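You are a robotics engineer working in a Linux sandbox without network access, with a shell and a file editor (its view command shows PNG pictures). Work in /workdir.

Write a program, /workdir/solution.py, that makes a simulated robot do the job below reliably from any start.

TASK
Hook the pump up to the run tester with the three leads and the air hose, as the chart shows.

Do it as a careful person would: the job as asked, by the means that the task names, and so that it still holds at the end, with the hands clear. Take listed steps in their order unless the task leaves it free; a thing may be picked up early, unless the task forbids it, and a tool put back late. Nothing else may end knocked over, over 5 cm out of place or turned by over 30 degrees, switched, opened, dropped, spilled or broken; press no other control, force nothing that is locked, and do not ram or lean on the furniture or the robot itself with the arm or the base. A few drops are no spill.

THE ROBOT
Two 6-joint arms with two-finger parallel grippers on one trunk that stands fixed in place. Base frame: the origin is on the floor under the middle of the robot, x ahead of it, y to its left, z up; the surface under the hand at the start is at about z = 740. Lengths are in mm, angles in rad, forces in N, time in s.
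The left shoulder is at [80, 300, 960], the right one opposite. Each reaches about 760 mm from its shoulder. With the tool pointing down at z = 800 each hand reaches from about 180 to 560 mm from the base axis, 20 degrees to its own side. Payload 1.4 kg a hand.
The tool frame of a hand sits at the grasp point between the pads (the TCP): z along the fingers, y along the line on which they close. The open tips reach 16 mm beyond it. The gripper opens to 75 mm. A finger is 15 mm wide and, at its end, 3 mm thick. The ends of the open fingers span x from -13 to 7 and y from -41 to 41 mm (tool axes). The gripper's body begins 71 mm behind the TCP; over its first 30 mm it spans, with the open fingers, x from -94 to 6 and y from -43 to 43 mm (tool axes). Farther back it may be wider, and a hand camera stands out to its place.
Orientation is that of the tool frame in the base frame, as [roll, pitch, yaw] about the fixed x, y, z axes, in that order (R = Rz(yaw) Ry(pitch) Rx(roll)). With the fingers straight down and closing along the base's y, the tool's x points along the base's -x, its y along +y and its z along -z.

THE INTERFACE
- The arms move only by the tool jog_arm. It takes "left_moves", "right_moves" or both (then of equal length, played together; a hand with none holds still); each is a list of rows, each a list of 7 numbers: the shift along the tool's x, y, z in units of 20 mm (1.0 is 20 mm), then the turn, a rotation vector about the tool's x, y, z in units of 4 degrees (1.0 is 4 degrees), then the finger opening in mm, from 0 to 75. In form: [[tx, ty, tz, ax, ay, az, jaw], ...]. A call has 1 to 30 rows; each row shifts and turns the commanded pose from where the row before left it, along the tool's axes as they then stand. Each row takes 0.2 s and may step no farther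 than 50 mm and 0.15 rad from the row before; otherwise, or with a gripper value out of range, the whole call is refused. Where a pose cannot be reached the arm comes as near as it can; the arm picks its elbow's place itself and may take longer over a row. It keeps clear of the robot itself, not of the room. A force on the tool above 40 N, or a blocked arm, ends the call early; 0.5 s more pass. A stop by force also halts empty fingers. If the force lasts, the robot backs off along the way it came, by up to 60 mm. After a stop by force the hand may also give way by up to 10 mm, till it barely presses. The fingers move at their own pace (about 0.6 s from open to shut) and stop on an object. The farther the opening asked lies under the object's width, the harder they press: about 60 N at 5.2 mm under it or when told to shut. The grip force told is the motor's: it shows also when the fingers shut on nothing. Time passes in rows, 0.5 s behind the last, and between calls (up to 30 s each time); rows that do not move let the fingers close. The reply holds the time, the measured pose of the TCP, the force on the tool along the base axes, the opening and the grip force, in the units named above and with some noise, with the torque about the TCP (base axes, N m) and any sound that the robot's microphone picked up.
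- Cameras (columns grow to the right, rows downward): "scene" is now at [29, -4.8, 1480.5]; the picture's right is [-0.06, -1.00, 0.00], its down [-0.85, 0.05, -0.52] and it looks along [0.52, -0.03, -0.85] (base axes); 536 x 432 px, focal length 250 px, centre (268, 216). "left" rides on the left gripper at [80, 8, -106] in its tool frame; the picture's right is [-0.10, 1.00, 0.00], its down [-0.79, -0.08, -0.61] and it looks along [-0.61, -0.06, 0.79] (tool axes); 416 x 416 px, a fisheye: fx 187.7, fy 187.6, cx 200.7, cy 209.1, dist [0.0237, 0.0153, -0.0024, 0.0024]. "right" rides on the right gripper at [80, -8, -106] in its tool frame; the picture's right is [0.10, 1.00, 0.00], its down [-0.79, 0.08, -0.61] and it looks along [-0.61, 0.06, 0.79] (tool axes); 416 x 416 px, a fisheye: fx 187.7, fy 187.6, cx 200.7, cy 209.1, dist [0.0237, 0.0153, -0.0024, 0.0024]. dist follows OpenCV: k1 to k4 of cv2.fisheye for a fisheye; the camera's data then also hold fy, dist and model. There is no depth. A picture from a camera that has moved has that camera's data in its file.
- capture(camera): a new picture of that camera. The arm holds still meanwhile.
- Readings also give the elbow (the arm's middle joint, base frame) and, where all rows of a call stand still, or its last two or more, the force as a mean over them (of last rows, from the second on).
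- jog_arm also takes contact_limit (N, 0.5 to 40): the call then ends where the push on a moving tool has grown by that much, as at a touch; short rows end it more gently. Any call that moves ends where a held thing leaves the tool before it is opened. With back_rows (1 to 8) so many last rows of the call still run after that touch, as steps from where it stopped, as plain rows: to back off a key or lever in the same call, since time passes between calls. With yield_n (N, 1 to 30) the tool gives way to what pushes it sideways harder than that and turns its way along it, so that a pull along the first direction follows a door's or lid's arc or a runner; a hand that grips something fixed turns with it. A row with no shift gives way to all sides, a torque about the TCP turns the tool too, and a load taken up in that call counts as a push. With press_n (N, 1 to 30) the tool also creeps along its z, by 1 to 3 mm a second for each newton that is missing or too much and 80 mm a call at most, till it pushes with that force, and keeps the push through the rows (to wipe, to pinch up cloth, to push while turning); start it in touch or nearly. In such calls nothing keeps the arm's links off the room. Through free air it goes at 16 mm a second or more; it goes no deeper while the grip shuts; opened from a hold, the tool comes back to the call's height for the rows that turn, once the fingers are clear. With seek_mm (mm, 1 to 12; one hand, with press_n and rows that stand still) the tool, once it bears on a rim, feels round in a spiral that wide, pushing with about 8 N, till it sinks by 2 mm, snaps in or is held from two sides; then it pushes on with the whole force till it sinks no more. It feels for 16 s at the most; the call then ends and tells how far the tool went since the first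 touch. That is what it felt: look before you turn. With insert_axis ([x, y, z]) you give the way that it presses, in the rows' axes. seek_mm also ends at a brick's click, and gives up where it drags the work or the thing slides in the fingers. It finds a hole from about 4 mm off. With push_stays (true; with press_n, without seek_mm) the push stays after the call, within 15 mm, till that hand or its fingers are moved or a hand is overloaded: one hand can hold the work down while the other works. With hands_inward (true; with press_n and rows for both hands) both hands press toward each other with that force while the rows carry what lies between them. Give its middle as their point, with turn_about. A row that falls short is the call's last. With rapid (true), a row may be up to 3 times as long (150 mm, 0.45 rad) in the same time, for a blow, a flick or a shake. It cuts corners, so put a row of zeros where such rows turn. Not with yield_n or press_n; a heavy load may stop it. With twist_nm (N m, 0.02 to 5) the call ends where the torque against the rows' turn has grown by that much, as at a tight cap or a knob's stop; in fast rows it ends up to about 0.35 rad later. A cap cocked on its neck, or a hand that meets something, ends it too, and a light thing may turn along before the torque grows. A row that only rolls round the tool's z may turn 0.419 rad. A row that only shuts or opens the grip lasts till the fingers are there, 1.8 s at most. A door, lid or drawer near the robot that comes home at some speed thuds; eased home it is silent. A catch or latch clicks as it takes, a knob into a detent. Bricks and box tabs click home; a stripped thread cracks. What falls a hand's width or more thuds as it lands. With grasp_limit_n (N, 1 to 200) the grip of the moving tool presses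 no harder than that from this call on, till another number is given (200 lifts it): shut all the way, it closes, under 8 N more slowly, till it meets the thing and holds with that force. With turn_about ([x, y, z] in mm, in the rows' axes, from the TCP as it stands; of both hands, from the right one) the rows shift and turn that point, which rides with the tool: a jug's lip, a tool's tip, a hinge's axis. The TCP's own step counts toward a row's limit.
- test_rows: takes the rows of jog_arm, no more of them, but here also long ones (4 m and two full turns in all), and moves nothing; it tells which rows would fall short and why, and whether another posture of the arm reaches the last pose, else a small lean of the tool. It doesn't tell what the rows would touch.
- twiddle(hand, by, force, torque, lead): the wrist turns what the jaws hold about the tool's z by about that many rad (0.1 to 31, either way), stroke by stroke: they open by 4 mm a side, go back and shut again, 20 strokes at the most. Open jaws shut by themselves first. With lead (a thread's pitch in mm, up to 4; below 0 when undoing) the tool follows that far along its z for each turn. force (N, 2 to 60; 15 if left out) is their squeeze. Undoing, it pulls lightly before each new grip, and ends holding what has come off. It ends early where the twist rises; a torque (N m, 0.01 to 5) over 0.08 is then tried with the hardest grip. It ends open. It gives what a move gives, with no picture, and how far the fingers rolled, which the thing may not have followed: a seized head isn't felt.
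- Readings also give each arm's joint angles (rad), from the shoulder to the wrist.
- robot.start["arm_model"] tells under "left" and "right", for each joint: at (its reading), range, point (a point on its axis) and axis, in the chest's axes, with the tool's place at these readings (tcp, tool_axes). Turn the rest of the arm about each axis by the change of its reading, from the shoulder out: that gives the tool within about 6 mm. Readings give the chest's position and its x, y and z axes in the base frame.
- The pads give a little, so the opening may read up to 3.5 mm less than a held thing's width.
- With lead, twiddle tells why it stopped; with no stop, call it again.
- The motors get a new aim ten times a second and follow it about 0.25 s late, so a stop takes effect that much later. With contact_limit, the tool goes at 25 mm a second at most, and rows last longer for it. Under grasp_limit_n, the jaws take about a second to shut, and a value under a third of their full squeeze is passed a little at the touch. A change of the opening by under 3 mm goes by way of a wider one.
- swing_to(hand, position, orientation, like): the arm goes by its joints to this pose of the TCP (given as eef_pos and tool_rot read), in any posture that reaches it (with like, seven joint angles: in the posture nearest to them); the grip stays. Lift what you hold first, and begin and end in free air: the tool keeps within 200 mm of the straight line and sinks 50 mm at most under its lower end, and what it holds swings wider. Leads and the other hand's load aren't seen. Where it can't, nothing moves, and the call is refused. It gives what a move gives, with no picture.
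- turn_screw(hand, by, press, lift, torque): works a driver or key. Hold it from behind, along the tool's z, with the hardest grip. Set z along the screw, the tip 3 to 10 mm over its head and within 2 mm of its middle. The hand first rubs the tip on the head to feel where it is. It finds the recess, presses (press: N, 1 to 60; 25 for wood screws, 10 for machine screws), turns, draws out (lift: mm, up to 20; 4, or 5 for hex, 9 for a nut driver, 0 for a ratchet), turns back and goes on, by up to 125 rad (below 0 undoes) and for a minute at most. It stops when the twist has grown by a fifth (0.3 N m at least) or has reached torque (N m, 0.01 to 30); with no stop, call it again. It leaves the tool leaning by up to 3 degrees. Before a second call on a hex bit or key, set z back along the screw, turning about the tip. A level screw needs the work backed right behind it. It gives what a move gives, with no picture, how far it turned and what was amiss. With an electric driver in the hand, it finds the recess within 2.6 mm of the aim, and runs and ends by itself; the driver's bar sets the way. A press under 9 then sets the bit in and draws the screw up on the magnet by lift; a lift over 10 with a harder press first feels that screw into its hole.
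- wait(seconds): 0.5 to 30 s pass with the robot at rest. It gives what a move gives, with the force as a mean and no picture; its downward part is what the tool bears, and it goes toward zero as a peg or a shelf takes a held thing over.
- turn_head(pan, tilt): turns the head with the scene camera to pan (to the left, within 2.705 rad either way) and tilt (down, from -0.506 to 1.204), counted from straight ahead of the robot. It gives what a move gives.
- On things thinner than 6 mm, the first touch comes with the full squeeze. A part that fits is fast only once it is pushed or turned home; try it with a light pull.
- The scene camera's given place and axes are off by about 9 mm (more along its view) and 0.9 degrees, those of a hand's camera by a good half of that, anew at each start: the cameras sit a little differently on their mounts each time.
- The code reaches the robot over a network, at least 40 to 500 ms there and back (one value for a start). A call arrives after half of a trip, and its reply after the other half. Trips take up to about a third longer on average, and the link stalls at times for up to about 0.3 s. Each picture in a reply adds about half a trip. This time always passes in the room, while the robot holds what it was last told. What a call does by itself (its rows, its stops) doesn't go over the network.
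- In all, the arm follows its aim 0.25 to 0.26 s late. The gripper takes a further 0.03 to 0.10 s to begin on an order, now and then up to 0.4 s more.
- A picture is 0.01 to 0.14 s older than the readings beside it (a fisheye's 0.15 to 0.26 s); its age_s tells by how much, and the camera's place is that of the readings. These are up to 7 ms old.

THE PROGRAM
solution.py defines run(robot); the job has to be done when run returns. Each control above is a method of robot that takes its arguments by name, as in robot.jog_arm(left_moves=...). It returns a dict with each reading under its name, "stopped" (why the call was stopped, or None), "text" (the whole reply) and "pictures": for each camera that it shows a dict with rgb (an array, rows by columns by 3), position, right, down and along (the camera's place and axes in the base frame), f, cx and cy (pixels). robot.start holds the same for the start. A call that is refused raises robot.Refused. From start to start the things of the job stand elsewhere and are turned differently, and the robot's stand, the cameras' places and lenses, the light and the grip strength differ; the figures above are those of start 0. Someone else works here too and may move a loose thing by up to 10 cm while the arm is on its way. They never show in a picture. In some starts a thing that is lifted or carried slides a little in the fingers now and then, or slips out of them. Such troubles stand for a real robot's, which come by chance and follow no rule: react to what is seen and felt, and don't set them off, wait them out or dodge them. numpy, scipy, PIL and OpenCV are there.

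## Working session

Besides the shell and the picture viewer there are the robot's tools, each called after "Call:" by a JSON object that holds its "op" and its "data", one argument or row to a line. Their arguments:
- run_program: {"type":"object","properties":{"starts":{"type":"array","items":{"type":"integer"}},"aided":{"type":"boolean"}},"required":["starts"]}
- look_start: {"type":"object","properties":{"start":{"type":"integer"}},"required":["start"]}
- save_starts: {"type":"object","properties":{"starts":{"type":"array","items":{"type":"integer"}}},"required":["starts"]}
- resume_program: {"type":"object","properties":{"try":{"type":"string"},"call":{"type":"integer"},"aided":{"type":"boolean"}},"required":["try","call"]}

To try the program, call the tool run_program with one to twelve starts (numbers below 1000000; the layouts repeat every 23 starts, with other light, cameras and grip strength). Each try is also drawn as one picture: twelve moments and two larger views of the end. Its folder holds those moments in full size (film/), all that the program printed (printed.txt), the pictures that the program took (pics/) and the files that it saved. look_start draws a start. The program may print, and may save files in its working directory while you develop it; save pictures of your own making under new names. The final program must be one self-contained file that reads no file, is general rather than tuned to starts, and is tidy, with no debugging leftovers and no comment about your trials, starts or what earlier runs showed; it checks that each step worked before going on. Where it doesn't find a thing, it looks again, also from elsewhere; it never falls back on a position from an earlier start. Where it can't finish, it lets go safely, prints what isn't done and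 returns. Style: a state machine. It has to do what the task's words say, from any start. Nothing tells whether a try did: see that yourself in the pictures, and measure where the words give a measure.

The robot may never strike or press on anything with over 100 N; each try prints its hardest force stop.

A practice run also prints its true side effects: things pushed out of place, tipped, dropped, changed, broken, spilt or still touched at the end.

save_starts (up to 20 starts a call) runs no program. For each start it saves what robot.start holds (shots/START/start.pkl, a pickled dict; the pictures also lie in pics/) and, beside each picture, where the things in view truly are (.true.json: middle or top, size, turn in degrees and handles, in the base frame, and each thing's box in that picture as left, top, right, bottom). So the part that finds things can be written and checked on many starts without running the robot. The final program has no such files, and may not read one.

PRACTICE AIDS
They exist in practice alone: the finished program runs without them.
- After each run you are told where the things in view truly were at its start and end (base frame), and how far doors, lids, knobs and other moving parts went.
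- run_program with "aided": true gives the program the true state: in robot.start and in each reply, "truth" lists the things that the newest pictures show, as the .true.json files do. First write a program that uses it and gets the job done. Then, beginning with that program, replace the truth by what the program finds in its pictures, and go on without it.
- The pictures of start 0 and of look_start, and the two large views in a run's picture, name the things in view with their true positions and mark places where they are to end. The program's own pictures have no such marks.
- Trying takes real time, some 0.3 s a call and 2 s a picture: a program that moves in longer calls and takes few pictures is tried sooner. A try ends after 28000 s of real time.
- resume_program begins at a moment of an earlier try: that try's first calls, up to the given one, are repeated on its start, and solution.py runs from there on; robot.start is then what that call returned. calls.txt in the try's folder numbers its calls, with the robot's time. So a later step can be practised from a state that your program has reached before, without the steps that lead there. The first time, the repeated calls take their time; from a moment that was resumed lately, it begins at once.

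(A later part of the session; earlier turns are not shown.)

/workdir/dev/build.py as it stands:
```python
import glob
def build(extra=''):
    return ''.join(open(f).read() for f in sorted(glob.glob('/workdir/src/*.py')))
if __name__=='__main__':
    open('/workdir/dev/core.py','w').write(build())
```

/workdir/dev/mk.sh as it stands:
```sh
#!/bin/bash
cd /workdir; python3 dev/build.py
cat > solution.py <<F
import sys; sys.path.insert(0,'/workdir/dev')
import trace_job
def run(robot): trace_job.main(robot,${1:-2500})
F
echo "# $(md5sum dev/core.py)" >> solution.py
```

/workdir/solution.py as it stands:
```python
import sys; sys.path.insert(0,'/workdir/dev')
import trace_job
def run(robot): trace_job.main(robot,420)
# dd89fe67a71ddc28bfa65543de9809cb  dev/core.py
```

```bash
cd /workdir && cat src/f_plan.py src/z_run.py; cat dev/brief.py
```

```text
# ----------------------------------------------------------------- planning

LEAN = 49  # the hand's body then clears the panel, and its camera the table
TETHER = 350
RUN_UP = shift(-110, 0, 28)
ROBOT = np.eye(4), [(-150, 145, -430, 430, 795, 872), (-20, 130, 235, 365, 870, 1010), (-20, 130, -365, -235, 870, 1010)]
PLACES = np.array([shift(x, y, TABLE) for x in range(282, 480, 28) for y in range(-420, 480, 35)])
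HEADINGS = np.array([turn(z=angle) for angle in range(-90, 91, 30)])
SPOTS = (PLACES[:, None] @ HEADINGS[1:-1]).reshape(-1, 4, 4)


@dataclass
class Plan:
    """A grasp and what follows it: 'plug' it into the panel, 'move' it to the target, or 'pull' its cable there."""
    kind: str
    cost: float
    arm: Arm
    handle: np.ndarray
    width: float
    grasp: np.ndarray
    opening: float
    panel: Panel = None
    target: np.ndarray = None


def cheapest(plans):
    return min((plan for plan in plans if np.isfinite(plan.cost)), key=lambda plan: plan.cost, default=None)


def grasp_for(width, opening, lean, roll=0, flip=0):
    """The tool in a lying plug's frame: fingertips on the table, beside the middle of its body."""
    axes = turn(z=flip) @ hand(lean, roll)
    up = (turn(z=flip) @ turn(x=roll))[:3, 2]
    low = carry(axes, np.vstack(fingers(opening)))[:, 2].min()
    return shift(*([-12 - 16 * axes[0, 2], 0, 0] - up * (width / 2 + low) / up[2])) @ axes


def span_of(grasp, width):
    """From where to where along a lying handle the fingers are low enough to pinch a cable that crosses it."""
    edges = carry(grasp, EDGES)
    low = edges[edges[:, 2] < 15 - width / 2, 0]
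    return low.min(), low.max()


def strain(arm, poses, opening, solids, margin=5, heights=(0, 45)):
    """The cost of going down to each pose: high near joint stops and solids, infinite beyond."""
    cost = np.zeros(len(poses))
    for height in heights:
        able = np.flatnonzero(np.isfinite(cost))
        if len(able):
            angles, room = arm.solve(shift(z=height) @ poses[able])
            gaps = np.full(len(able), -1.0)
            gaps[room > 0.05] = arm.clearance(angles[room > 0.05], opening, solids)
            cost[able] += np.where(gaps < margin, np.inf,
                                   60 * np.maximum(0, 0.25 - room) + 2.5 * np.maximum(0, 14 - gaps))
    return cost


class Planner:
    """Chooses how to take up a plug, and where to lay one that cannot go to its socket as it lies."""

    def __init__(self, arms, leads, solids):
        grasp = grasp_for(13, 24, LEAN)
        self.arms, self.failures = arms, []
        self.reach, self.ease = {}, {}
        for arm in arms:
            for lead in leads:
                for panel in lead.labels:
                    pose = lead.socket(panel) @ grasp
                    able = (arm.solve([shift(20, 0, 20) @ pose])[1][0] > 0.3
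                            and np.isfinite(strain(arm, pose[None], 20, solids)[0]))
                    self.reach[arm, lead, panel] = 0.03 * abs(pose[1, 3] - 300 * arm.side) if able else np.inf
            poses = shift(z=6.5) @ PLACES[:, None] @ HEADINGS @ grasp
            costs = strain(arm, poses.reshape(-1, 4, 4), 24, solids, 25).reshape(len(PLACES), -1)
            swung = np.minimum(costs, 35)
            self.ease[arm] = (costs[:, 1:-1] + swung[:, :-2] + swung[:, 2:]).ravel()
        self.scene = self.solids = None

    def penalty(self, kind, handle):
        return 45 * sum(kind == failed and distance(handle, place) < 40 for failed, place in self.failures)

    def tension(self, lead, targets, overhang=0):
        """How far each target is beyond the easy reach of a lead that is plugged in at its other end."""
        return sum(np.maximum(0, apart(targets, lead.socket(panel)) + overhang - TETHER) for panel in lead.plugged)

    def spots(self, lead, plug):
        """For each spot, how poor a place it is to lay this plug."""
        outline = carry(SPOTS, [[x, 0, 0] for x in (8, -12, -30)])
        others, anything = (self.scene.at(self.scene.space(but), outline).min(1) for but in (lead, None))
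        ease = np.min([self.ease[arm] + self.reach[arm, lead, panel] for arm in self.arms for panel in lead.wanting], 0)
        return (2 * np.maximum(0, 36 - others) + 0.5 * np.maximum(0, 36 - anything) + np.where(others < 8, np.inf, 0)
                + 0.04 * apart(SPOTS, plug) + 1.5 * self.tension(lead, SPOTS)
                + np.where(np.isfinite(ease), ease, 150 + 0.2 * np.abs(SPOTS[:, 1, 3])))

    def choose(self, lead, plug, arms, ground):
        """The cheapest plan for a plug with any of these arms, or None."""
        plans = []
        for least, options in ((-10, self.plugging), (25, self.moving), (85, self.pulling)):
            if all(plan.cost > least for plan in plans):
                plans += options(lead, plug, arms, ground, least)
        return cheapest(plans)

    def plugging(self, lead, plug, arms, ground, base):
        width = 2 * lead.radius
        for arm, play in product(arms, (7, 11, 15)):
            panel = min(lead.wanting, key=lambda panel: self.reach[arm, lead, panel])
            grasp = grasp_for(width, width + play, LEAN)
            cost = (base + self.reach[arm, lead, panel] + strain(arm, (plug @ grasp)[None], width + play, self.solids)[0]
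                    + 260 * ground.crowding(plug, width, width + play, span_of(grasp, width))
                    + 0.7 * (15 - play) + self.penalty('plug', plug))
            yield Plan('plug', cost, arm, plug, width, grasp, width + play, panel)

    def moving(self, lead, plug, arms, ground, base):
        width = 2 * lead.radius
        targets = shift(z=lead.radius) @ SPOTS
        costs = (base + self.spots(lead, plug) + 100 * (apart(SPOTS, plug) < 20) + self.penalty('move', plug)
                 + 0.05 * np.abs(rotvec(inv(plug) @ targets)[:, 2]))
        for arm in arms:
            ways = [(cost + 0.7 * (14 - play), grasp, width + play) for play in (8, 14)
                    for cost, grasp in self.grasps(arm, plug, width, width + play, (0, 18, -18), ground)]
            for cost, grasp, opening in sorted(ways, key=lambda way: way[0])[:8]:
                total, target = self.landing(arm, grasp, targets, costs, RUN_UP)
                yield Plan('move', cost + total, arm, plug, width, grasp, opening, target=target)

    def pulling(self, lead, plug, arms, ground, base):
        """Plans that pinch the cable behind a plug and draw the plug out by it."""
        width, opening, trail, handles = lead.thickness, lead.thickness + 16, ground.trail(lead, plug), []
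        for handle in ground.strands(lead):
            middle = handle @ shift(-12)
            if apart(middle, plug) > 52 and all(apart(middle, lead.socket(panel)) > 90 for panel in lead.plugged):
                stray = np.clip(apart(trail, middle).min() - 6, 0, 12)
                cost = base + 0.1 * apart(middle, plug) + 9 * stray + self.penalty('pull', handle)
                handles.append((cost + 100 * ground.crowding(handle, width, opening, (-20, -4)), cost, handle))
        space = self.scene.space(lead)
        for _, cost, handle in sorted(handles, key=lambda entry: entry[0])[:12]:
            length, gaps = apart(handle, plug), apart(PLACES, plug) + 1
            trailing = PLACES[:, :3, 3] + (plug - PLACES)[:, :3, 3] * (length / gaps)[:, None]
            room = self.scene.at(space, np.stack([trailing, PLACES[:, :3, 3]], 1))
            targets = np.tile(handle, (len(PLACES), 1, 1))
            targets[:, :2, 3] = PLACES[:, :2, 3]
            costs = (cost + 0.5 * np.abs(gaps - length - 110) + np.maximum(0, [55, 20] - room).sum(1)
                     + 0.5 * np.maximum(0, np.abs(trailing[:, 0] - 375) - 60) + 1.5 * self.tension(lead, targets, length))
            for arm in arms:
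                for taking, grasp in self.grasps(arm, handle, width, opening, (0,), ground)[:1]:
                    total, target = self.landing(arm, grasp, targets, costs)
                    yield Plan('pull', taking + total, arm, handle, width, grasp, opening, target=target)

    def grasps(self, arm, handle, width, opening, rolls, ground):
        """The ways for an arm to take a handle, as (cost, grasp), the best first."""
        ways = list(product((0, 25, -20, LEAN), rolls, (0, 180)))
        grasps = np.array([grasp_for(width, opening, *way) for way in ways])
        costs = strain(arm, handle @ grasps, opening, self.solids)
        costs += [2 * abs(roll) + abs(lean) / 20 + 190 * ground.crowding(handle, width, opening, span_of(grasp, width))
                  for (lean, roll, _), grasp in zip(ways, grasps)]
        return [(costs[way], grasps[way]) for way in np.argsort(costs) if np.isfinite(costs[way])]

    def landing(self, arm, grasp, targets, costs, approach=None):
        """The best of the targets for what an arm holds, as (cost, target)."""
        near = np.linalg.norm(targets[:, :2, 3] - arm.chain.point[0, :2], axis=1) < 620
        best = np.argsort(np.where(near, costs, np.inf))[:20 if approach is None else 90]
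        costs, targets = costs[best], targets[best]
        costs += strain(arm, targets @ grasp, 22, self.solids, 15)
        if approach is not None:
            costs += strain(arm, targets @ approach @ grasp, 22, self.solids, 20, (0,))
            costs += 0.5 * np.maximum(0, 270 - (targets @ approach)[:, 0, 3])
        return costs.min(), targets[costs.argmin()]


def run(robot):
    Job(robot).run()
import sys,re,glob
runs=[r.split('/')[-1] for a in sys.argv[1:] for r in sorted(glob.glob(f'/workdir/runs/{a}*' if '_' not in a else f'/workdir/runs/{a}'))]
for run in runs:
    print('#####',run); out=''; F=None
    for l in open(f'/workdir/runs/{run}/out.txt'):
        l=l.rstrip(); f=lambda s:re.sub(r'\[(-?\d+)\.\d (-?\d+)\.\d \d+\.\d \| (-?\d+)\.\d [-\d. ]+\]',r'(\1,\2,\3)',s)
        if l.startswith('== survey'): out+='\n'+l.split()[2]
        elif l.startswith('  aim'): aim=' '+f(l[6:]).replace(' lead','').replace('air ','').replace('left','L').replace('right','R'); out+=' '+aim.split()[0][:4]
        elif l.startswith('  plan'): out+=' '+re.sub(r' open [\d.]+| gx [-\d.]+| plug(?= \()| -> $','',f(l[7:]+' ')).replace('left','L').replace('right','R').replace(' cost ','').replace(' lean 49','').replace('lean ','l').replace(' -> ','>').rstrip('-> ')
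        elif l.startswith('  opening'): out+=' o%.0f'%float(l.split()[1])
        elif l.startswith('  aside'): out+=' aside'+f(l[8:])
        elif l.startswith('== release'): out+=f' OK{F}'
        elif l.startswith('== enter'): F=None
        elif l.startswith('== withdraw'): out+=' miss'+last
        elif l.startswith(('== search','== fish','== verify','== put_down','== regrip','== reseat')): out+=' '+l.split()[1].upper()
        elif l.startswith('  held'): out+='' if l.endswith('/p0') else ' '+l[7:]
        elif ' bear ' in l:
            m=re.search(r'\] (\d+) -> \[(\S+) (\S+) (\S+)',l); last='%s(%.0f,%.0f,%.0f)'%(m[1],*map(float,m.groups()[1:]))
            if F is None and l.endswith("'snap']"): F=m[1]
        elif l.startswith('   <'):
            for k in ('thud','pop','blocked','leant','left the tool','passed its limit','out of reach'):
                if k in l: out+=f' <{k}>'
        elif not l.startswith((' ','==')): out+=' !! '+l[:90 if l.startswith('real') else 60]+(aim if l.startswith('inspect') else '')
    print(out.lstrip('\n'))
```

Call:
{"op": "run_program", "data": {
  "starts": [15],
  "aided": true
}}

```text
start 15: the program ran to its end; ended at 469 s after 186 calls; force stops 0; side effects: none; picture: runs/028_start15/film.png
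truly, at the start (base frame, mm): red test lead middle [387.0, 350.0, 743.0]; red plug middle [305.0, 233.0, 746.0], turned -26.0 degrees; red plug middle [344.0, 214.0, 746.0], turned -26.0 degrees; blue test lead middle [400.0, -326.0, 743.0]; blue plug middle [381.0, -184.0, 746.0], turned -1.0 degrees; blue plug middle [425.0, -185.0, 746.0], turned -1.0 degrees; purple test lead middle [513.0, 420.0, 743.0]; purple plug middle [432.0, 302.0, 746.0], turned -26.0 degrees; purple plug middle [472.0, 283.0, 746.0], turned -26.0 degrees; yellow air hose middle [343.0, -172.0, 744.0]; hose plug middle [318.0, -31.0, 747.0], turned 1.0 degrees; hose plug middle [363.0, -30.0, 747.0], turned 1.0 degrees; finished twin pump middle [587.0, 222.0, 859.0], turned -90.0 degrees
truly, at the end (base frame, mm): red test lead middle [386.0, 351.0, 743.0]; red plug middle [305.0, 233.0, 746.0], turned -26.0 degrees; red plug middle [344.0, 214.0, 746.0], turned -26.0 degrees; blue test lead middle [401.0, -326.0, 743.0]; blue plug middle [390.0, -185.0, 746.0], turned -5.0 degrees; blue plug middle [425.0, -185.0, 746.0], turned -1.0 degrees; purple test lead middle [436.0, 86.0, 773.0]; purple plug middle [519.0, 216.0, 802.0], turned 91.0 degrees; purple plug middle [518.0, -18.0, 802.0], turned -91.0 degrees; yellow air hose middle [367.0, -112.0, 760.0]; hose plug middle [435.0, 7.0, 748.0], turned -74.0 degrees; finished twin pump middle [588.0, 222.0, 859.0], turned -90.0 degrees; hook-up chart middle [798.0, 203.0, 948.0], turned -95.0 degrees
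real 825 t 469 calls 186 pics 39 plugged [0, 0, 2, 1] setbacks [0, 0, 0, 0] rounds 5
```

```bash
cd /workdir && python3 dev/brief.py 028; cut -c1-200 runs/028_start15/out.txt | sed -n 1,140p
```

```text
##### 028_start15
#58 purp move L83 (454,275,-117) l20>(394,210,60) o12
#78 purp plug L-7 (422,281,24)>Z2 o12 OK22
#105 purp plug R-2 (398,198,59)>START o12 z3.8/p4 REGRIP OK12
#142 hose plug R-5 (305,-19,92)>FLOW o14 OK15
#167 hose move R39 (347,-18,95) l25>(422,0,-30) o14 !! time cap !! real 825 t 469 calls 186 pics 39 plugged [0, 0, 2, 1] setbacks [0, 0, 0, 0] rounds 5
== draw_back #0 t=0 real=0 red lead
== find_panels #2 t=3 real=3 red lead
== calibrate #5 t=10 real=14 red lead
  left 9 [ 0.4 -0.4  1.   1.8  0.1 -1.7 -3.2 -2.  -7.  -1.   0.3  0.   0.7] [513.9 271.0 801.1 | -0.6 0.0 0.0] [0.6 0.3 0.1 0.2 0.1 0.4] misfit 3.9
  right 9 [ 0.1  0.7 -0.4  4.1  1.1  3.5  0.5 -4.2  3.6  0.   0.1 -0.5  0.3] [514.6 -18.3 801.6 | -0.3 0.0 0.0] [0.7 0.2 0.3 0.3 0.3 0.4] misfit 6.5
== survey #58 t=115 real=171 red lead
  aim purple lead [452.8 271.6 746.5 | -117.0 0.0 0.0] left
== inspect #59 t=115 real=178 purple lead
  plan move left cost 83 plug [454.3 275.2 746.5 | -117.0 0.0 0.0] open 27.0 lean 20 gx -17.5 -> [394.0 210.0 746.5 | 60.0 0.0 0.0]
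   true d [12.3 -2.9 -0.5] z 746.0 yaw -26.0 tilt 90
== pick #62 t=130 real=195 purple lead
   came [5.5 1.5 2.3]
   came [-0.8 -0.  -0.8]
   < 67 jog_arm {'contact_limit': 7} ["stopped in row 9 (left hand): the force on the tool changed by as much as was asked; the commanded pose now lies on the row's line, as far along as the tool got"
  touch [-1.6 -0.8 -0.6] [-0.4  0.5 -0.1]
  pressed [-1.6 -0.  -2.2]
  grip (0,) 11.6 51.9 [-1.1  0.4 -2.8] [0.5, 0.9, 4.2]
  opening 11.6 grasp [-17.5 -5.0 15.5 | -6.4 -19.0 -160.9]
== lift #69 t=153 real=219 purple lead
== lay_down #72 t=164 real=245 purple lead
   < 76 jog_arm {'contact_limit': 7} ["stopped in row 6 (left hand): the force on the tool changed by as much as was asked; the commanded pose now lies on the row's line, as far along as the tool got"
  touch [ 1.6 -2.   0.6] [-0.5  0.1  0.1]
== get_clear #76 t=187 real=311 purple lead
== survey #78 t=190 real=315 purple lead
  aim purple lead [425.8 282.4 746.5 | 25.0 0.0 0.0] left
== inspect #81 t=199 real=330 purple lead
  plan plug left cost -7 plug [422.7 281.8 746.5 | 24.0 0.0 0.0] open 28.0 lean 49 gx -24.1 -> Z2
   true d [15.3  2.1  0.5] z 747.0 yaw 109.0 tilt 85
== pick #83 t=207 real=341 purple lead
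   came [ 2.3 -0.2  0.3]
   came [0.2 0.1 1.7]
   < 87 jog_arm {'contact_limit': 7} ["stopped in row 6 (left hand): the force on the tool changed by as much as was asked; the commanded pose now lies on the row's line, as far along as the tool got"
  touch [-0.7 -0.4  3. ] [-0.1 -0.2  0.2]
  pressed [-1.3 -0.8  1.8]
  grip (0,) 11.5 52.3 [-1.1 -2.2  1.9] [1.1, 0.0, 3.3]
  opening 11.5 grasp [-26.0 0.0 9.3 | 180.0 48.9 180.0]
== lift #89 t=222 real=358 purple lead
== bring #91 t=226 real=371 purple lead
== measure #92 t=232 real=387 purple lead
   came [-1.7 -0.7 -1.8]
  held z-1.0/p0
  match 0.97
  match 0.97
  socket [511.1 214.2 803.0 | -0.6 0.0 0.0] d [-2.  -0.9  1.5] true d [15.6  1.3  0.1] z 799.0 yaw 84.0 tilt 85
== enter #94 t=234 real=394 purple lead
   settled [-23.4 0.2 1.1 | 0.3 -0.1 0.3]
   #96 bear [-3  0  1] 0 -> [-5.6 0.3 -0.4 | -0.2 0.8 -0.0] [-4.1, -0.5, 2.9] 11.5 []
   #97 bear [-3.6  0.3 -0.4] 5 -> [-2.8 1.5 0.9 | -0.2 0.4 -0.0] [-4.6, -0.2, -1.2] 11.5 []
   #98 bear [-0.8  1.5  0.9] 9 -> [0.3 1.7 1.9 | -0.3 -0.2 -0.4] [-9.6, 0.2, -0.3] 11.5 []
== push #98 t=243 real=409 purple lead
   #99 bear [2.3 1.7 1.9] 12 -> [2.2 1.9 1.4 | -0.2 0.3 -0.4] [-13.9, 0.3, 3.0] 11.5 []
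   #100 bear [4.2 1.7 1.9] 15 -> [2.9 1.9 1.1 | -0.2 0.3 -0.5] [-17.3, -0.3, 4.8] 11.5 []
   #101 bear [4.9 1.7 1.9] 18 -> [3.2 2.0 0.7 | -0.2 0.8 -0.2] [-17.3, 0.3, 7.0] 11.5 []
   < 102 jog_arm {} ['heard: snap']
   #102 bear [5.2 1.7 1.9] 22 -> [6.1 2.3 0.0 | -0.2 0.4 -0.4] [-17.7, -0.3, 7.6] 11.5 ['snap']
   #103 bear [1.1 0.9 0.9] 0 -> [4.6 2.0 -0.7 | -0.3 0.3 -0.4] [2.0, -0.4, -0.5] 11.5 ['snap']
== release #103 t=249 real=421 purple lead
== survey #105 t=252 real=425 purple lead
  aim purple lead [398.1 193.6 746.5 | 61.0 0.0 0.0] right
== inspect #107 t=256 real=433 purple lead
  plan plug right cost -2 plug [398.9 198.8 746.5 | 59.0 0.0 0.0] open 28.0 lean 49 gx -24.1 -> START
   true d [11.3 -4.5  3.5] z 750.0 yaw 80.0 tilt 70
== pick #110 t=270 real=449 purple lead
   came [ 1.9 -4.2 -1.7]
   came [2.1 1.6 1.2]
   came [-1.4  0.1 -0.7]
   < 115 jog_arm {'contact_limit': 7} ["stopped in row 8 (right hand): the force on the tool changed by as much as was asked; the commanded pose now lies on the row's line, as far along as the tool go
  touch [-1.2  1.1 -0.9] [ 0.  -0.3 -0.2]
  pressed [-1.5 -0.6 -3.1]
  grip (0,) 11.5 51.7 [-2.5 -0.3 -2.8] [-0.1, -0.4, 3.9]
  opening 11.5 grasp [-25.6 0.0 9.3 | 180.0 48.9 180.0]
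== lift #117 t=290 real=471 purple lead
== bring #119 t=295 real=482 purple lead
== measure #120 t=306 real=508 purple lead
   came [ 0.5 -1.6 -1.3]
  held z3.8/p4
   came [-1.1  0.4 -1.4]
  held z-0.5/p0
  match 0.94
  match 0.94
  socket [511.4 -17.2 801.3 | -0.3 0.0 0.0] d [-2.9  1.  -0.3] true d [11.7 -1.6 -0.2] z 800.0 yaw -43.0 tilt 85
== enter #124 t=312 real=524 purple lead
   settled [-22.3 -1.0 -0.8 | -0.0 -0.1 -0.1]
   settled [-22.5 0.9 2.2 | -0.0 0.1 0.3]
   settled [-23.5 -0.1 1.2 | 0.1 0.0 -0.2]
   #128 bear [-3  0  1] 0 -> [-4.6 -0.4 0.8 | 0.2 0.3 -0.3] [-1.9, 0.8, 1.0] 11.5 []
   #129 bear [-2.6 -0.4  0.8] 5 -> [0.1 -1.8 2.4 | -0.2 -0.6 -0.0] [-4.3, -1.0, 0.6] 11.5 []
   #130 bear [ 2.1 -1.8  2.4] 9 -> [4.4 -3.1 3.3 | -0.2 -0.5 -0.3] [-9.6, -1.6, -0.1] 11.5 []
== push #130 t=325 real=554 purple lead
   #131 bear [ 6.4 -3.1  3.3] 12 -> [5.7 -4.3 3.0 | -0.2 -0.3 -0.7] [-14.1, -0.5, 2.4] 11.5 []
   #132 bear [ 7.7 -3.1  3.3] 15 -> [6.2 -4.9 2.0 | -0.1 0.2 -0.8] [-16.1, -1.9, 5.1] 11.5 []
   #133 bear [ 8.2 -3.1  3.3] 18 -> [6.8 -5.5 1.4 | -0.2 0.4 -0.9] [-16.6, 1.0, 7.1] 11.5 []
   #134 bear [ 8.8 -3.1  3.3] 22 -> [7.6 -6.4 0.2 | -0.1 0.6 -0.9] [-20.1, -0.2, 10.8] 11.5 []
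   #135 bear [ 2.6 -1.5  1.7] 0 -> [5.5 -1.8 1.4 | 0.1 0.1 -0.2] [-0.7, 0.6, 1.3] 11.4 []
== regrip #135 t=331 real=566 purple lead
== push #138 t=335 real=572 purple lead
   < 139 jog_arm {} ['heard: snap']
   #139 bear [-5.3 -0.9 -6.5] 12 -> [-1.6 -4.2 -4.6 | -0.8 -0.3 0.2] [-8.0, 0.2, 0.5] 11.4 ['snap']
   #140 bear [-6.6 -0.5 -3.2] 0 -> [-3.9 -1.2 -6.0 | -0.5 0.3 0.6] [2.4, 2.3, -1.3] 11.4 ['snap']
== release #140 t=339 real=580 purple lead
== survey #142 t=342 real=583 purple lead
  aim air hose [306.8 -21.6 748.0 | 92.0 0.0 0.0] right
== inspect #144 t=348 real=592 air hose
  plan plug right cost -5 plug [305.0 -19.6 748.0 | 92.0 0.0 0.0] open 31 lean 49 gx -24.1 -> FLOW
   true d [12.6  0.6 -1. ] z 747.0 yaw 1.0 tilt 90
== pick #146 t=358 real=602 air hose
   came [ 0.6 -1.4 -0.3]
   < 149 jog_arm {'contact_limit': 7} ["stopped in row 7 (right hand): the force on the tool changed by as much as was asked; the commanded pose now lies on the row's line, as far along as the tool go
  touch [ 1.  -1.5  2.2] [-0.1 -0.3  0.3]
  pressed [-1.  -0.9  1.1]
  grip (0,) 13.5 51.4 [ 2.4 -0.7  1.3] [0.3, 0.4, 3.2]
  opening 13.5 grasp [-24.9 0.0 7.8 | 180.0 48.7 180.0]
== lift #151 t=370 real=613 air hose
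== bring #153 t=374 real=622 air hose
== measure #154 t=383 real=645 air hose
   came [-1.4  2.7 -0.8]
  held z-2.5/p0
  match 0.93
  match 0.93
  socket [512.5 -137.7 803.6 | -0.3 0.0 0.0] d [-1.4  1.   1.4] true d [19.5 -0.5 -0.7] z 799.0 yaw -90.0 tilt 90
== enter #156 t=385 real=654 air hose
   settled [-23.6 -2.1 -0.2 | -0.1 0.0 0.1]
   settled [-22.4 1.2 1.2 | 0.1 0.3 -0.0]
   settled [-23.9 -0.1 0.7 | -0.3 0.1 -0.1]
   #160 bear [-3  0  1] 0 -> [-9.8 -1.4 -2.1 | 0.1 1.2 -0.7] [-4.9, -0.5, 2.8] 13.4 []
   #161 bear [-7.8 -1.4 -2.1] 5 -> [-6.4 -2.3 -0.9 | 0.2 -0.2 -0.5] [-4.0, 1.1, -1.8] 13.4 []
   #162 bear [-4.4 -2.3 -0.9] 9 -> [-3.1 -3.5 0.0 | 0.1 -0.3 -0.0] [-11.1, -0.7, 0.4] 13.4 []
== push #162 t=399 real=686 air hose
   #163 bear [-1.1 -3.5  0. ] 12 -> [-1.8 -4.0 -0.4 | 0.2 0.1 -0.3] [-16.7, -0.9, 0.7] 13.4 []
   < 164 jog_arm {} ['heard: snap']
   #164 bear [ 0.2 -3.5  0. ] 15 -> [2.0 -4.2 -0.6 | 0.2 -0.2 0.0] [-14.5, -0.4, 3.0] 13.4 ['snap']
   #165 bear [-3.  -1.7  0. ] 0 -> [-0.1 -2.5 -2.2 | 0.1 0.0 0.2] [1.1, 0.8, 0.1] 13.4 ['snap']
== release #165 t=404 real=694 air hose
== survey #167 t=406 real=699 air hose
  aim air hose [350.8 -20.2 748.0 | 93.0 0.0 0.0] right
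== inspect #169 t=411 real=713 air hose
  plan move right cost 39 plug [347.4 -18.6 748.0 | 95.0 0.0 0.0] open 30 lean 25 gx -18.8 -> [422.0 0.0 748.0 | -30.0 0.0 0.0]
   true d [14.6  0.6 -1. ] z 747.0 yaw 4.0 tilt 90
== pick #172 t=425 real=734 air hose
   came [ 1.9 -2.3  0. ]
```

```bash
cd /workdir && ls -d runs/02[4-7]* | tr '\n' ' '; df -h /workdir | tail -1; du -sh runs; dev/mk.sh 2600
```

```text
runs/024_start0 runs/024_start10 runs/024_start11 runs/024_start13 runs/024_start19 runs/024_start2 runs/024_start3 runs/024_start5 runs/024_start6 runs/024_start7 runs/024_start8 runs/024_start9 runs/025_start10 runs/026_start1 runs/026_start8 runs/027_start10 runs/027_start14 runs/027_start15 runs/027_start16 runs/027_start18 runs/027_start20 runs/027_start21 runs/027_start22 runs/027_start5 runs/027_start7 runs/027_start8 runs/027_start9 /dev/vda        252G  6.1G   76G   8% /
4.1G	runs
```

Call:
{"op": "run_program", "data": {
  "starts": [38,30,31,43,28,33,25,36,42,27,35,40],
  "aided": true
}}

```text
start 38: the program ran to its end; ended at 2162 s after 646 calls; force stops 0; side effects: none; picture: runs/029_start38/film.png
truly, at the start (base frame, mm): red test lead middle [387.0, 350.0, 743.0]; red plug middle [305.0, 233.0, 746.0], turned -26.0 degrees; red plug middle [344.0, 214.0, 746.0], turned -26.0 degrees; blue test lead middle [400.0, -326.0, 743.0]; blue plug middle [381.0, -184.0, 746.0], turned -1.0 degrees; blue plug middle [425.0, -185.0, 746.0], turned -1.0 degrees; purple test lead middle [513.0, 420.0, 743.0]; purple plug middle [432.0, 302.0, 746.0], turned -26.0 degrees; purple plug middle [472.0, 283.0, 746.0], turned -26.0 degrees; yellow air hose middle [343.0, -172.0, 744.0]; hose plug middle [318.0, -31.0, 747.0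], turned 1.0 degrees; hose plug middle [363.0, -30.0, 747.0], turned 1.0 degrees; finished twin pump middle [587.0, 222.0, 859.0], turned -90.0 degrees
truly, at the end (base frame, mm): red test lead middle [466.0, 84.0, 788.0]; red plug middle [519.0, -54.0, 802.0], turned 90.0 degrees; red plug middle [519.0, 272.0, 802.0], turned 90.0 degrees; blue test lead middle [461.0, 98.0, 782.0]; blue plug middle [519.0, 244.0, 802.0], turned 89.0 degrees; blue plug middle [518.0, -90.0, 802.0], turned -89.0 degrees; purple test lead middle [435.0, 87.0, 772.0]; purple plug middle [518.0, 215.0, 802.0], turned 91.0 degrees; purple plug middle [519.0, -18.0, 802.0], turned -92.0 degrees; yellow air hose middle [408.0, 21.0, 776.0]; hose plug middle [518.0, 183.0, 802.0], turned -87.0 degrees; hose plug middle [519.0, -138.0, 802.0], turned -89.0 degrees; head gasket middle [455.0, -820.0, 758.0], turned -90.0 degrees
real 4173 t 2162 calls 646 pics 98 plugged [2, 2, 2, 2] setbacks [0, 4, 0, 0] rounds 27

start 30: the program ran to its end; ended at 1237 s after 444 calls; force stops 1, the hardest at 40 N; side effects: none; picture: runs/029_start30/film.png
truly, at the start (base frame, mm): red test lead middle [357.0, 352.0, 743.0]; red plug middle [308.0, 217.0, 746.0], turned -11.0 degrees; red plug middle [352.0, 209.0, 746.0], turned -11.0 degrees; blue test lead middle [222.0, -190.0, 733.0]; blue plug middle [261.0, -53.0, 746.0], turned -28.0 degrees; blue plug middle [300.0, -74.0, 746.0], turned -28.0 degrees; purple test lead middle [546.0, 463.0, 743.0]; purple plug middle [447.0, 358.0, 746.0], turned -35.0 degrees; purple plug middle [484.0, 334.0, 746.0], turned -34.0 degrees; yellow air hose middle [512.0, -223.0, 744.0]; hose plug middle [464.0, -89.0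, 747.0], turned 11.0 degrees; hose plug middle [508.0, -80.0, 747.0], turned 11.0 degrees; finished twin pump middle [587.0, 222.0, 859.0], turned -90.0 degrees
truly, at the end (base frame, mm): red test lead middle [413.0, 111.0, 773.0]; red plug middle [519.0, -54.0, 802.0], turned 91.0 degrees; red plug middle [520.0, 272.0, 802.0], turned 92.0 degrees; blue test lead middle [415.0, 77.0, 776.0]; blue plug middle [519.0, 244.0, 802.0], turned -90.0 degrees; blue plug middle [519.0, -90.0, 802.0], turned -90.0 degrees; purple test lead middle [443.0, 92.0, 776.0]; purple plug middle [519.0, -18.0, 802.0], turned 90.0 degrees; purple plug middle [519.0, 216.0, 802.0], turned 91.0 degrees; yellow air hose middle [413.0, 19.0, 776.0]; hose plug middle [519.0, -137.0, 802.0], turned 91.0 degrees; hose plug middle [519.0, 183.0, 802.0], turned 94.0 degrees; head gasket middle [455.0, -820.0, 758.0], turned -90.0 degrees
real 2657 t 1237 calls 444 pics 71 plugged [2, 2, 2, 2] setbacks [0, 1, 0, 1] rounds 16

start 31: the program ran to its end; ended at 1214 s after 388 calls; force stops 1, the hardest at 40 N; side effects: none; picture: runs/029_start31/film.png
truly, at the start (base frame, mm): red test lead middle [318.0, 233.0, 743.0]; red plug middle [365.0, 98.0, 746.0], turned 28.0 degrees; red plug middle [404.0, 118.0, 746.0], turned 28.0 degrees; blue test lead middle [338.0, -288.0, 743.0]; blue plug middle [237.0, -187.0, 746.0], turned 36.0 degrees; blue plug middle [272.0, -161.0, 746.0], turned 36.0 degrees; purple test lead middle [391.0, 395.0, 743.0]; purple plug middle [372.0, 253.0, 746.0], turned 1.0 degrees; purple plug middle [416.0, 254.0, 746.0], turned 1.0 degrees; yellow air hose middle [438.0, -213.0, 744.0]; hose plug middle [349.0, -102.0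, 747.0], turned 30.0 degrees; hose plug middle [387.0, -80.0, 747.0], turned 30.0 degrees; finished twin pump middle [537.0, 172.0, 859.0], turned -90.0 degrees
truly, at the end (base frame, mm): red test lead middle [380.0, 61.0, 768.0]; red plug middle [469.0, -104.0, 802.0], turned 90.0 degrees; red plug middle [470.0, 221.0, 802.0], turned 91.0 degrees; blue test lead middle [390.0, 20.0, 779.0]; blue plug middle [469.0, -140.0, 802.0], turned 94.0 degrees; blue plug middle [470.0, 193.0, 802.0], turned 88.0 degrees; purple test lead middle [372.0, 56.0, 765.0]; purple plug middle [469.0, -68.0, 802.0], turned -91.0 degrees; purple plug middle [469.0, 165.0, 802.0], turned 93.0 degrees; yellow air hose middle [391.0, -1.0, 785.0]; hose plug middle [469.0, 133.0, 803.0], turned 92.0 degrees; hose plug middle [469.0, -187.0, 802.0], turned 90.0 degrees
real 2698 t 1214 calls 388 pics 63 plugged [2, 2, 2, 2] setbacks [0, 0, 0, 0] rounds 13

start 43: the program ran to its end; ended at 1138 s after 379 calls; force stops 0; side effects: none; picture: runs/029_start43/film.png
truly, at the start (base frame, mm): red test lead middle [316.0, 288.0, 743.0]; red plug middle [316.0, 145.0, 746.0], turned 9.0 degrees; red plug middle [359.0, 152.0, 746.0], turned 9.0 degrees; blue test lead middle [470.0, -291.0, 743.0]; blue plug middle [407.0, -162.0, 746.0], turned 18.0 degrees; blue plug middle [449.0, -149.0, 746.0], turned 17.0 degrees; purple test lead middle [445.0, 484.0, 743.0]; purple plug middle [483.0, 346.0, 746.0], turned 24.0 degrees; purple plug middle [523.0, 363.0, 746.0], turned 24.0 degrees; yellow air hose middle [424.0, -211.0, 745.0]; hose plug middle [351.0, -88.0, 747.0], turned 22.0 degrees; hose plug middle [391.0, -71.0, 747.0], turned 22.0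 degrees; finished twin pump middle [537.0, 172.0, 859.0], turned -90.0 degrees
truly, at the end (base frame, mm): red test lead middle [362.0, 61.0, 775.0]; red plug middle [469.0, -104.0, 802.0], turned 88.0 degrees; red plug middle [470.0, 222.0, 802.0], turned 91.0 degrees; blue test lead middle [374.0, 36.0, 782.0]; blue plug middle [469.0, -140.0, 802.0], turned 91.0 degrees; blue plug middle [469.0, 194.0, 802.0], turned -90.0 degrees; purple test lead middle [374.0, 56.0, 765.0]; purple plug middle [469.0, 166.0, 802.0], turned 91.0 degrees; purple plug middle [469.0, -68.0, 802.0], turned 90.0 degrees; yellow air hose middle [360.0, -27.0, 774.0]; hose plug middle [469.0, 134.0, 801.0], turned -86.0 degrees; hose plug middle [469.0, -188.0, 802.0], turned -90.0 degrees
real 2413 t 1138 calls 379 pics 66 plugged [2, 2, 2, 2] setbacks [0, 0, 0, 0] rounds 16

start 28: the program ran to its end; ended at 1144 s after 362 calls; force stops 0; side effects: none; picture: runs/029_start28/film.png
truly, at the start (base frame, mm): red test lead middle [363.0, 390.0, 743.0]; red plug middle [359.0, 246.0, 746.0], turned 7.0 degrees; red plug middle [403.0, 253.0, 746.0], turned 8.0 degrees; blue test lead middle [505.0, -187.0, 743.0]; blue plug middle [477.0, -47.0, 746.0], turned 2.0 degrees; blue plug middle [521.0, -45.0, 746.0], turned 2.0 degrees; purple test lead middle [392.0, 481.0, 744.0]; purple plug middle [447.0, 349.0, 746.0], turned 25.0 degrees; purple plug middle [484.0, 372.0, 746.0], turned 33.0 degrees; yellow air hose middle [417.0, -166.0, 744.0]; hose plug middle [339.0, -47.0, 747.0], turned 26.0 degrees; hose plug middle [379.0, -27.0, 747.0], turned 25.0 degrees; finished twin pump middle [587.0, 222.0, 859.0], turned -90.0 degrees
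truly, at the end (base frame, mm): red test lead middle [413.0, 115.0, 772.0]; red plug middle [519.0, -54.0, 802.0], turned 88.0 degrees; red plug middle [520.0, 272.0, 802.0], turned 91.0 degrees; blue test lead middle [448.0, 65.0, 784.0]; blue plug middle [519.0, -90.0, 802.0], turned 91.0 degrees; blue plug middle [519.0, 244.0, 802.0], turned -88.0 degrees; purple test lead middle [424.0, 105.0, 770.0]; purple plug middle [519.0, -18.0, 802.0], turned 91.0 degrees; purple plug middle [519.0, 216.0, 802.0], turned 92.0 degrees; yellow air hose middle [435.0, 23.0, 786.0]; hose plug middle [519.0, -138.0, 802.0], turned -91.0 degrees; hose plug middle [519.0, 183.0, 802.0], turned -89.0 degrees
real 2425 t 1144 calls 362 pics 63 plugged [2, 2, 2, 2] setbacks [0, 1, 0, 0] rounds 15

start 33: the program ran to its end; ended at 2226 s after 661 calls; force stops 0; side effects: none; picture: runs/029_start33/film.png
truly, at the start (base frame, mm): red test lead middle [415.0, 393.0, 743.0]; red plug middle [321.0, 285.0, 746.0], turned -32.0 degrees; red plug middle [359.0, 262.0, 746.0], turned -32.0 degrees; blue test lead middle [395.0, -230.0, 743.0]; blue plug middle [453.0, -100.0, 746.0], turned -28.0 degrees; blue plug middle [490.0, -123.0, 746.0], turned -34.0 degrees; purple test lead middle [479.0, 273.0, 743.0]; purple plug middle [443.0, 141.0, 746.0], turned -19.0 degrees; purple plug middle [484.0, 127.0, 746.0], turned -19.0 degrees; yellow air hose middle [371.0, -194.0, 746.0]; hose plug middle [329.0, -57.0, 747.0], turned 9.0 degrees; hose plug middle [373.0, -51.0, 747.0], turned 9.0 degrees
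truly, at the end (base frame, mm): red test lead middle [428.0, 61.0, 783.0]; red plug middle [519.0, -104.0, 802.0], turned -90.0 degrees; red plug middle [519.0, 222.0, 802.0], turned -88.0 degrees; blue test lead middle [417.0, 20.0, 767.0]; blue plug middle [518.0, -140.0, 802.0], turned 91.0 degrees; blue plug middle [519.0, 194.0, 802.0], turned 91.0 degrees; purple test lead middle [401.0, 38.0, 773.0]; purple plug middle [519.0, -68.0, 802.0], turned -90.0 degrees; purple plug middle [519.0, 166.0, 802.0], turned -91.0 degrees; yellow air hose middle [410.0, -18.0, 779.0]; hose plug middle [519.0, -188.0, 802.0], turned 90.0 degrees; hose plug middle [519.0, 134.0, 802.0], turned -89.0 degrees
real 4438 t 2226 calls 661 pics 110 plugged [2, 2, 2, 2] setbacks [0, 0, 2, 12] rounds 32

start 25: the program ran to its end; ended at 1285 s after 392 calls; force stops 0; side effects: none; picture: runs/029_start25/film.png
truly, at the start (base frame, mm): red test lead middle [409.0, 288.0, 743.0]; red plug middle [362.0, 153.0, 746.0], turned -10.0 degrees; red plug middle [406.0, 145.0, 746.0], turned -10.0 degrees; blue test lead middle [499.0, -249.0, 743.0]; blue plug middle [470.0, -120.0, 746.0], turned 21.0 degrees; blue plug middle [511.0, -105.0, 746.0], turned 21.0 degrees; purple test lead middle [434.0, 371.0, 744.0]; purple plug middle [430.0, 227.0, 746.0], turned 6.0 degrees; purple plug middle [476.0, 234.0, 746.0], turned 4.0 degrees; yellow air hose middle [402.0, -256.0, 744.0]; hose plug middle [349.0, -123.0, 747.0], turned 13.0 degrees; hose plug middle [392.0, -114.0, 747.0], turned 13.0 degrees
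truly, at the end (base frame, mm): red test lead middle [449.0, 9.0, 773.0]; red plug middle [520.0, 172.0, 802.0], turned 91.0 degrees; red plug middle [518.0, -154.0, 802.0], turned -91.0 degrees; blue test lead middle [419.0, -24.0, 766.0]; blue plug middle [520.0, 144.0, 802.0], turned -90.0 degrees; blue plug middle [519.0, -190.0, 802.0], turned -89.0 degrees; purple test lead middle [476.0, -25.0, 774.0]; purple plug middle [519.0, -118.0, 802.0], turned -92.0 degrees; purple plug middle [520.0, 115.0, 802.0], turned 92.0 degrees; yellow air hose middle [461.0, -61.0, 780.0]; hose plug middle [519.0, -237.0, 802.0], turned -91.0 degrees; hose plug middle [520.0, 84.0, 802.0], turned 91.0 degrees
real 2604 t 1285 calls 392 pics 69 plugged [2, 2, 2, 2] setbacks [0, 0, 1, 0] rounds 17

start 36: the program ran to its end; ended at 1453 s after 482 calls; force stops 0; side effects: none; picture: runs/029_start36/film.png
truly, at the start (base frame, mm): red test lead middle [345.0, 427.0, 743.0]; red plug middle [315.0, 287.0, 746.0], turned -3.0 degrees; red plug middle [358.0, 285.0, 746.0], turned -3.0 degrees; blue test lead middle [364.0, -247.0, 743.0]; blue plug middle [376.0, -105.0, 746.0], turned -14.0 degrees; blue plug middle [418.0, -115.0, 746.0], turned -14.0 degrees; purple test lead middle [591.0, 575.0, 743.0]; purple plug middle [504.0, 462.0, 746.0], turned -29.0 degrees; purple plug middle [543.0, 441.0, 746.0], turned -28.0 degrees; yellow air hose middle [491.0, -279.0, 744.0]; hose plug middle [469.0, -138.0, 747.0], turned 0.0 degrees; hose plug middle [513.0, -138.0, 747.0], turned 0.0 degrees; finished twin pump middle [587.0, 272.0, 859.0], turned -90.0 degrees
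truly, at the end (base frame, mm): red test lead middle [414.0, 157.0, 776.0]; red plug middle [519.0, -4.0, 802.0], turned 89.0 degrees; red plug middle [519.0, 321.0, 802.0], turned 91.0 degrees; blue test lead middle [441.0, 144.0, 778.0]; blue plug middle [519.0, -40.0, 802.0], turned -90.0 degrees; blue plug middle [519.0, 294.0, 802.0], turned -90.0 degrees; purple test lead middle [445.0, 112.0, 768.0]; purple plug middle [518.0, 266.0, 802.0], turned 91.0 degrees; purple plug middle [519.0, 32.0, 802.0], turned 89.0 degrees; yellow air hose middle [459.0, 79.0, 790.0]; hose plug middle [519.0, 233.0, 801.0], turned -89.0 degrees; hose plug middle [519.0, -87.0, 802.0], turned -91.0 degrees; head gasket middle [455.0, -770.0, 758.0], turned -90.0 degrees
real 3191 t 1453 calls 482 pics 77 plugged [2, 2, 2, 2] setbacks [0, 0, 2, 2] rounds 21

start 42: the program ran to its end; ended at 2134 s after 676 calls; force stops 0; side effects: none; picture: runs/029_start42/film.png
truly, at the start (base frame, mm): red test lead middle [399.0, 230.0, 743.0]; red plug middle [335.0, 102.0, 746.0], turned -18.0 degrees; red plug middle [377.0, 89.0, 746.0], turned -18.0 degrees; blue test lead middle [447.0, -222.0, 743.0]; blue plug middle [348.0, -118.0, 746.0], turned 36.0 degrees; blue plug middle [384.0, -93.0, 746.0], turned 35.0 degrees; purple test lead middle [499.0, 217.0, 743.0]; purple plug middle [459.0, 79.0, 746.0], turned -7.0 degrees; purple plug middle [502.0, 74.0, 746.0], turned -7.0 degrees; yellow air hose middle [490.0, -289.0, 746.0]; hose plug middle [472.0, -147.0, 748.0], turned -7.0 degrees; hose plug middle [517.0, -148.0, 747.0], turned 0.0 degrees; finished twin pump middle [587.0, 122.0, 859.0], turned -90.0 degrees
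truly, at the end (base frame, mm): red test lead middle [451.0, 0.0, 801.0]; red plug middle [518.0, 170.0, 802.0], turned 93.0 degrees; red plug middle [518.0, -154.0, 802.0], turned 88.0 degrees; blue test lead middle [432.0, -41.0, 774.0]; blue plug middle [519.0, -190.0, 802.0], turned -91.0 degrees; blue plug middle [519.0, 143.0, 802.0], turned -90.0 degrees; purple test lead middle [433.0, 3.0, 765.0]; purple plug middle [518.0, 115.0, 802.0], turned 90.0 degrees; purple plug middle [518.0, -118.0, 802.0], turned -90.0 degrees; yellow air hose middle [451.0, -51.0, 791.0]; hose plug middle [519.0, 83.0, 802.0], turned -90.0 degrees; hose plug middle [518.0, -237.0, 802.0], turned -94.0 degrees
real 4307 t 2134 calls 676 pics 104 plugged [2, 2, 2, 2] setbacks [6, 1, 0, 0] rounds 30

start 27: the program ran to its end; ended at 976 s after 317 calls; force stops 0; side effects: none; picture: runs/029_start27/film.png
truly, at the start (base frame, mm): red test lead middle [351.0, 255.0, 743.0]; red plug middle [331.0, 128.0, 746.0], turned -22.0 degrees; red plug middle [372.0, 111.0, 746.0], turned -22.0 degrees; blue test lead middle [302.0, -324.0, 743.0]; blue plug middle [250.0, -190.0, 746.0], turned 14.0 degrees; blue plug middle [294.0, -181.0, 746.0], turned 11.0 degrees; purple test lead middle [403.0, 365.0, 743.0]; purple plug middle [371.0, 225.0, 746.0], turned -4.0 degrees; purple plug middle [415.0, 222.0, 746.0], turned -4.0 degrees; yellow air hose middle [306.0, -252.0, 746.0]; hose plug middle [289.0, -109.0, 747.0], turned -5.0 degrees; hose plug middle [335.0, -114.0, 747.0], turned -2.0 degrees; finished twin pump middle [537.0, 122.0, 859.0], turned -90.0 degrees; hook-up chart middle [784.0, -67.0, 948.0], turned -93.0 degrees
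truly, at the end (base frame, mm): red test lead middle [390.0, -2.0, 781.0]; red plug middle [469.0, 172.0, 802.0], turned -92.0 degrees; red plug middle [468.0, -154.0, 802.0], turned 89.0 degrees; blue test lead middle [362.0, -25.0, 782.0]; blue plug middle [469.0, 144.0, 802.0], turned -92.0 degrees; blue plug middle [468.0, -190.0, 802.0], turned -90.0 degrees; purple test lead middle [370.0, 3.0, 771.0]; purple plug middle [469.0, -118.0, 802.0], turned -91.0 degrees; purple plug middle [470.0, 116.0, 802.0], turned 91.0 degrees; yellow air hose middle [380.0, -77.0, 782.0]; hose plug middle [469.0, -238.0, 802.0], turned -90.0 degrees; hose plug middle [469.0, 84.0, 802.0], turned -88.0 degrees
real 2120 t 976 calls 317 pics 59 plugged [2, 2, 2, 2] setbacks [0, 0, 0, 0] rounds 12

start 35: the program ran to its end; ended at 2363 s after 745 calls; force stops 0; side effects: none; picture: runs/029_start35/film.png
truly, at the start (base frame, mm): red test lead middle [455.0, 469.0, 743.0]; red plug middle [356.0, 360.0, 746.0], turned -36.0 degrees; red plug middle [397.0, 343.0, 746.0], turned -34.0 degrees; blue test lead middle [380.0, -179.0, 743.0]; blue plug middle [383.0, -36.0, 746.0], turned -10.0 degrees; blue plug middle [427.0, -44.0, 746.0], turned -10.0 degrees; purple test lead middle [552.0, 535.0, 743.0]; purple plug middle [575.0, 394.0, 746.0], turned 14.0 degrees; purple plug middle [618.0, 408.0, 746.0], turned 20.0 degrees; yellow air hose middle [546.0, -274.0, 744.0]; hose plug middle [463.0, -157.0, 747.0], turned 26.0 degrees; hose plug middle [503.0, -138.0, 747.0], turned 26.0 degrees
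truly, at the end (base frame, mm): red test lead middle [453.0, 105.0, 781.0]; red plug middle [520.0, 272.0, 802.0], turned 91.0 degrees; red plug middle [519.0, -54.0, 802.0], turned 90.0 degrees; blue test lead middle [417.0, 72.0, 772.0]; blue plug middle [520.0, 244.0, 802.0], turned 90.0 degrees; blue plug middle [519.0, -90.0, 802.0], turned -90.0 degrees; purple test lead middle [414.0, 77.0, 768.0]; purple plug middle [519.0, -18.0, 802.0], turned -91.0 degrees; purple plug middle [519.0, 216.0, 802.0], turned 92.0 degrees; yellow air hose middle [452.0, 36.0, 786.0]; hose plug middle [519.0, -137.0, 802.0], turned 87.0 degrees; hose plug middle [519.0, 183.0, 802.0], turned -88.0 degrees; head gasket middle [455.0, -820.0, 758.0], turned -90.0 degrees
real 4518 t 2362 calls 745 pics 110 plugged [2, 2, 2, 2] setbacks [0, 0, 4, 8] rounds 33

start 40: the program ran to its end; ended at 1868 s after 542 calls; force stops 1, the hardest at 40 N; side effects: none; picture: runs/029_start40/film.png
truly, at the start (base frame, mm): red test lead middle [363.0, 284.0, 743.0]; red plug middle [334.0, 156.0, 746.0], turned -24.0 degrees; red plug middle [375.0, 138.0, 746.0], turned -24.0 degrees; blue test lead middle [334.0, -342.0, 743.0]; blue plug middle [310.0, -201.0, 747.0], turned 1.0 degrees; blue plug middle [361.0, -201.0, 746.0], turned -1.0 degrees; purple test lead middle [529.0, 489.0, 743.0]; purple plug middle [462.0, 362.0, 746.0], turned -19.0 degrees; purple plug middle [504.0, 348.0, 746.0], turned -19.0 degrees; yellow air hose middle [307.0, -227.0, 745.0]; hose plug middle [340.0, -89.0, 747.0], turned -21.0 degrees; hose plug middle [381.0, -105.0, 747.0], turned -22.0 degrees; finished twin pump middle [537.0, 172.0, 859.0], turned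 -90.0 degrees
truly, at the end (base frame, mm): red test lead middle [384.0, 68.0, 765.0]; red plug middle [468.0, 221.0, 802.0], turned 91.0 degrees; red plug middle [469.0, -104.0, 802.0], turned -89.0 degrees; blue test lead middle [369.0, 14.0, 777.0]; blue plug middle [468.0, 193.0, 802.0], turned -89.0 degrees; blue plug middle [468.0, -140.0, 802.0], turned -90.0 degrees; purple test lead middle [382.0, 19.0, 777.0]; purple plug middle [469.0, 165.0, 802.0], turned -90.0 degrees; purple plug middle [469.0, -68.0, 802.0], turned 91.0 degrees; yellow air hose middle [378.0, -27.0, 775.0]; hose plug middle [469.0, -187.0, 802.0], turned -90.0 degrees; hose plug middle [469.0, 132.0, 802.0], turned -85.0 degrees
real 3582 t 1867 calls 542 pics 98 plugged [2, 2, 2, 2] setbacks [0, 0, 4, 1] rounds 23
```

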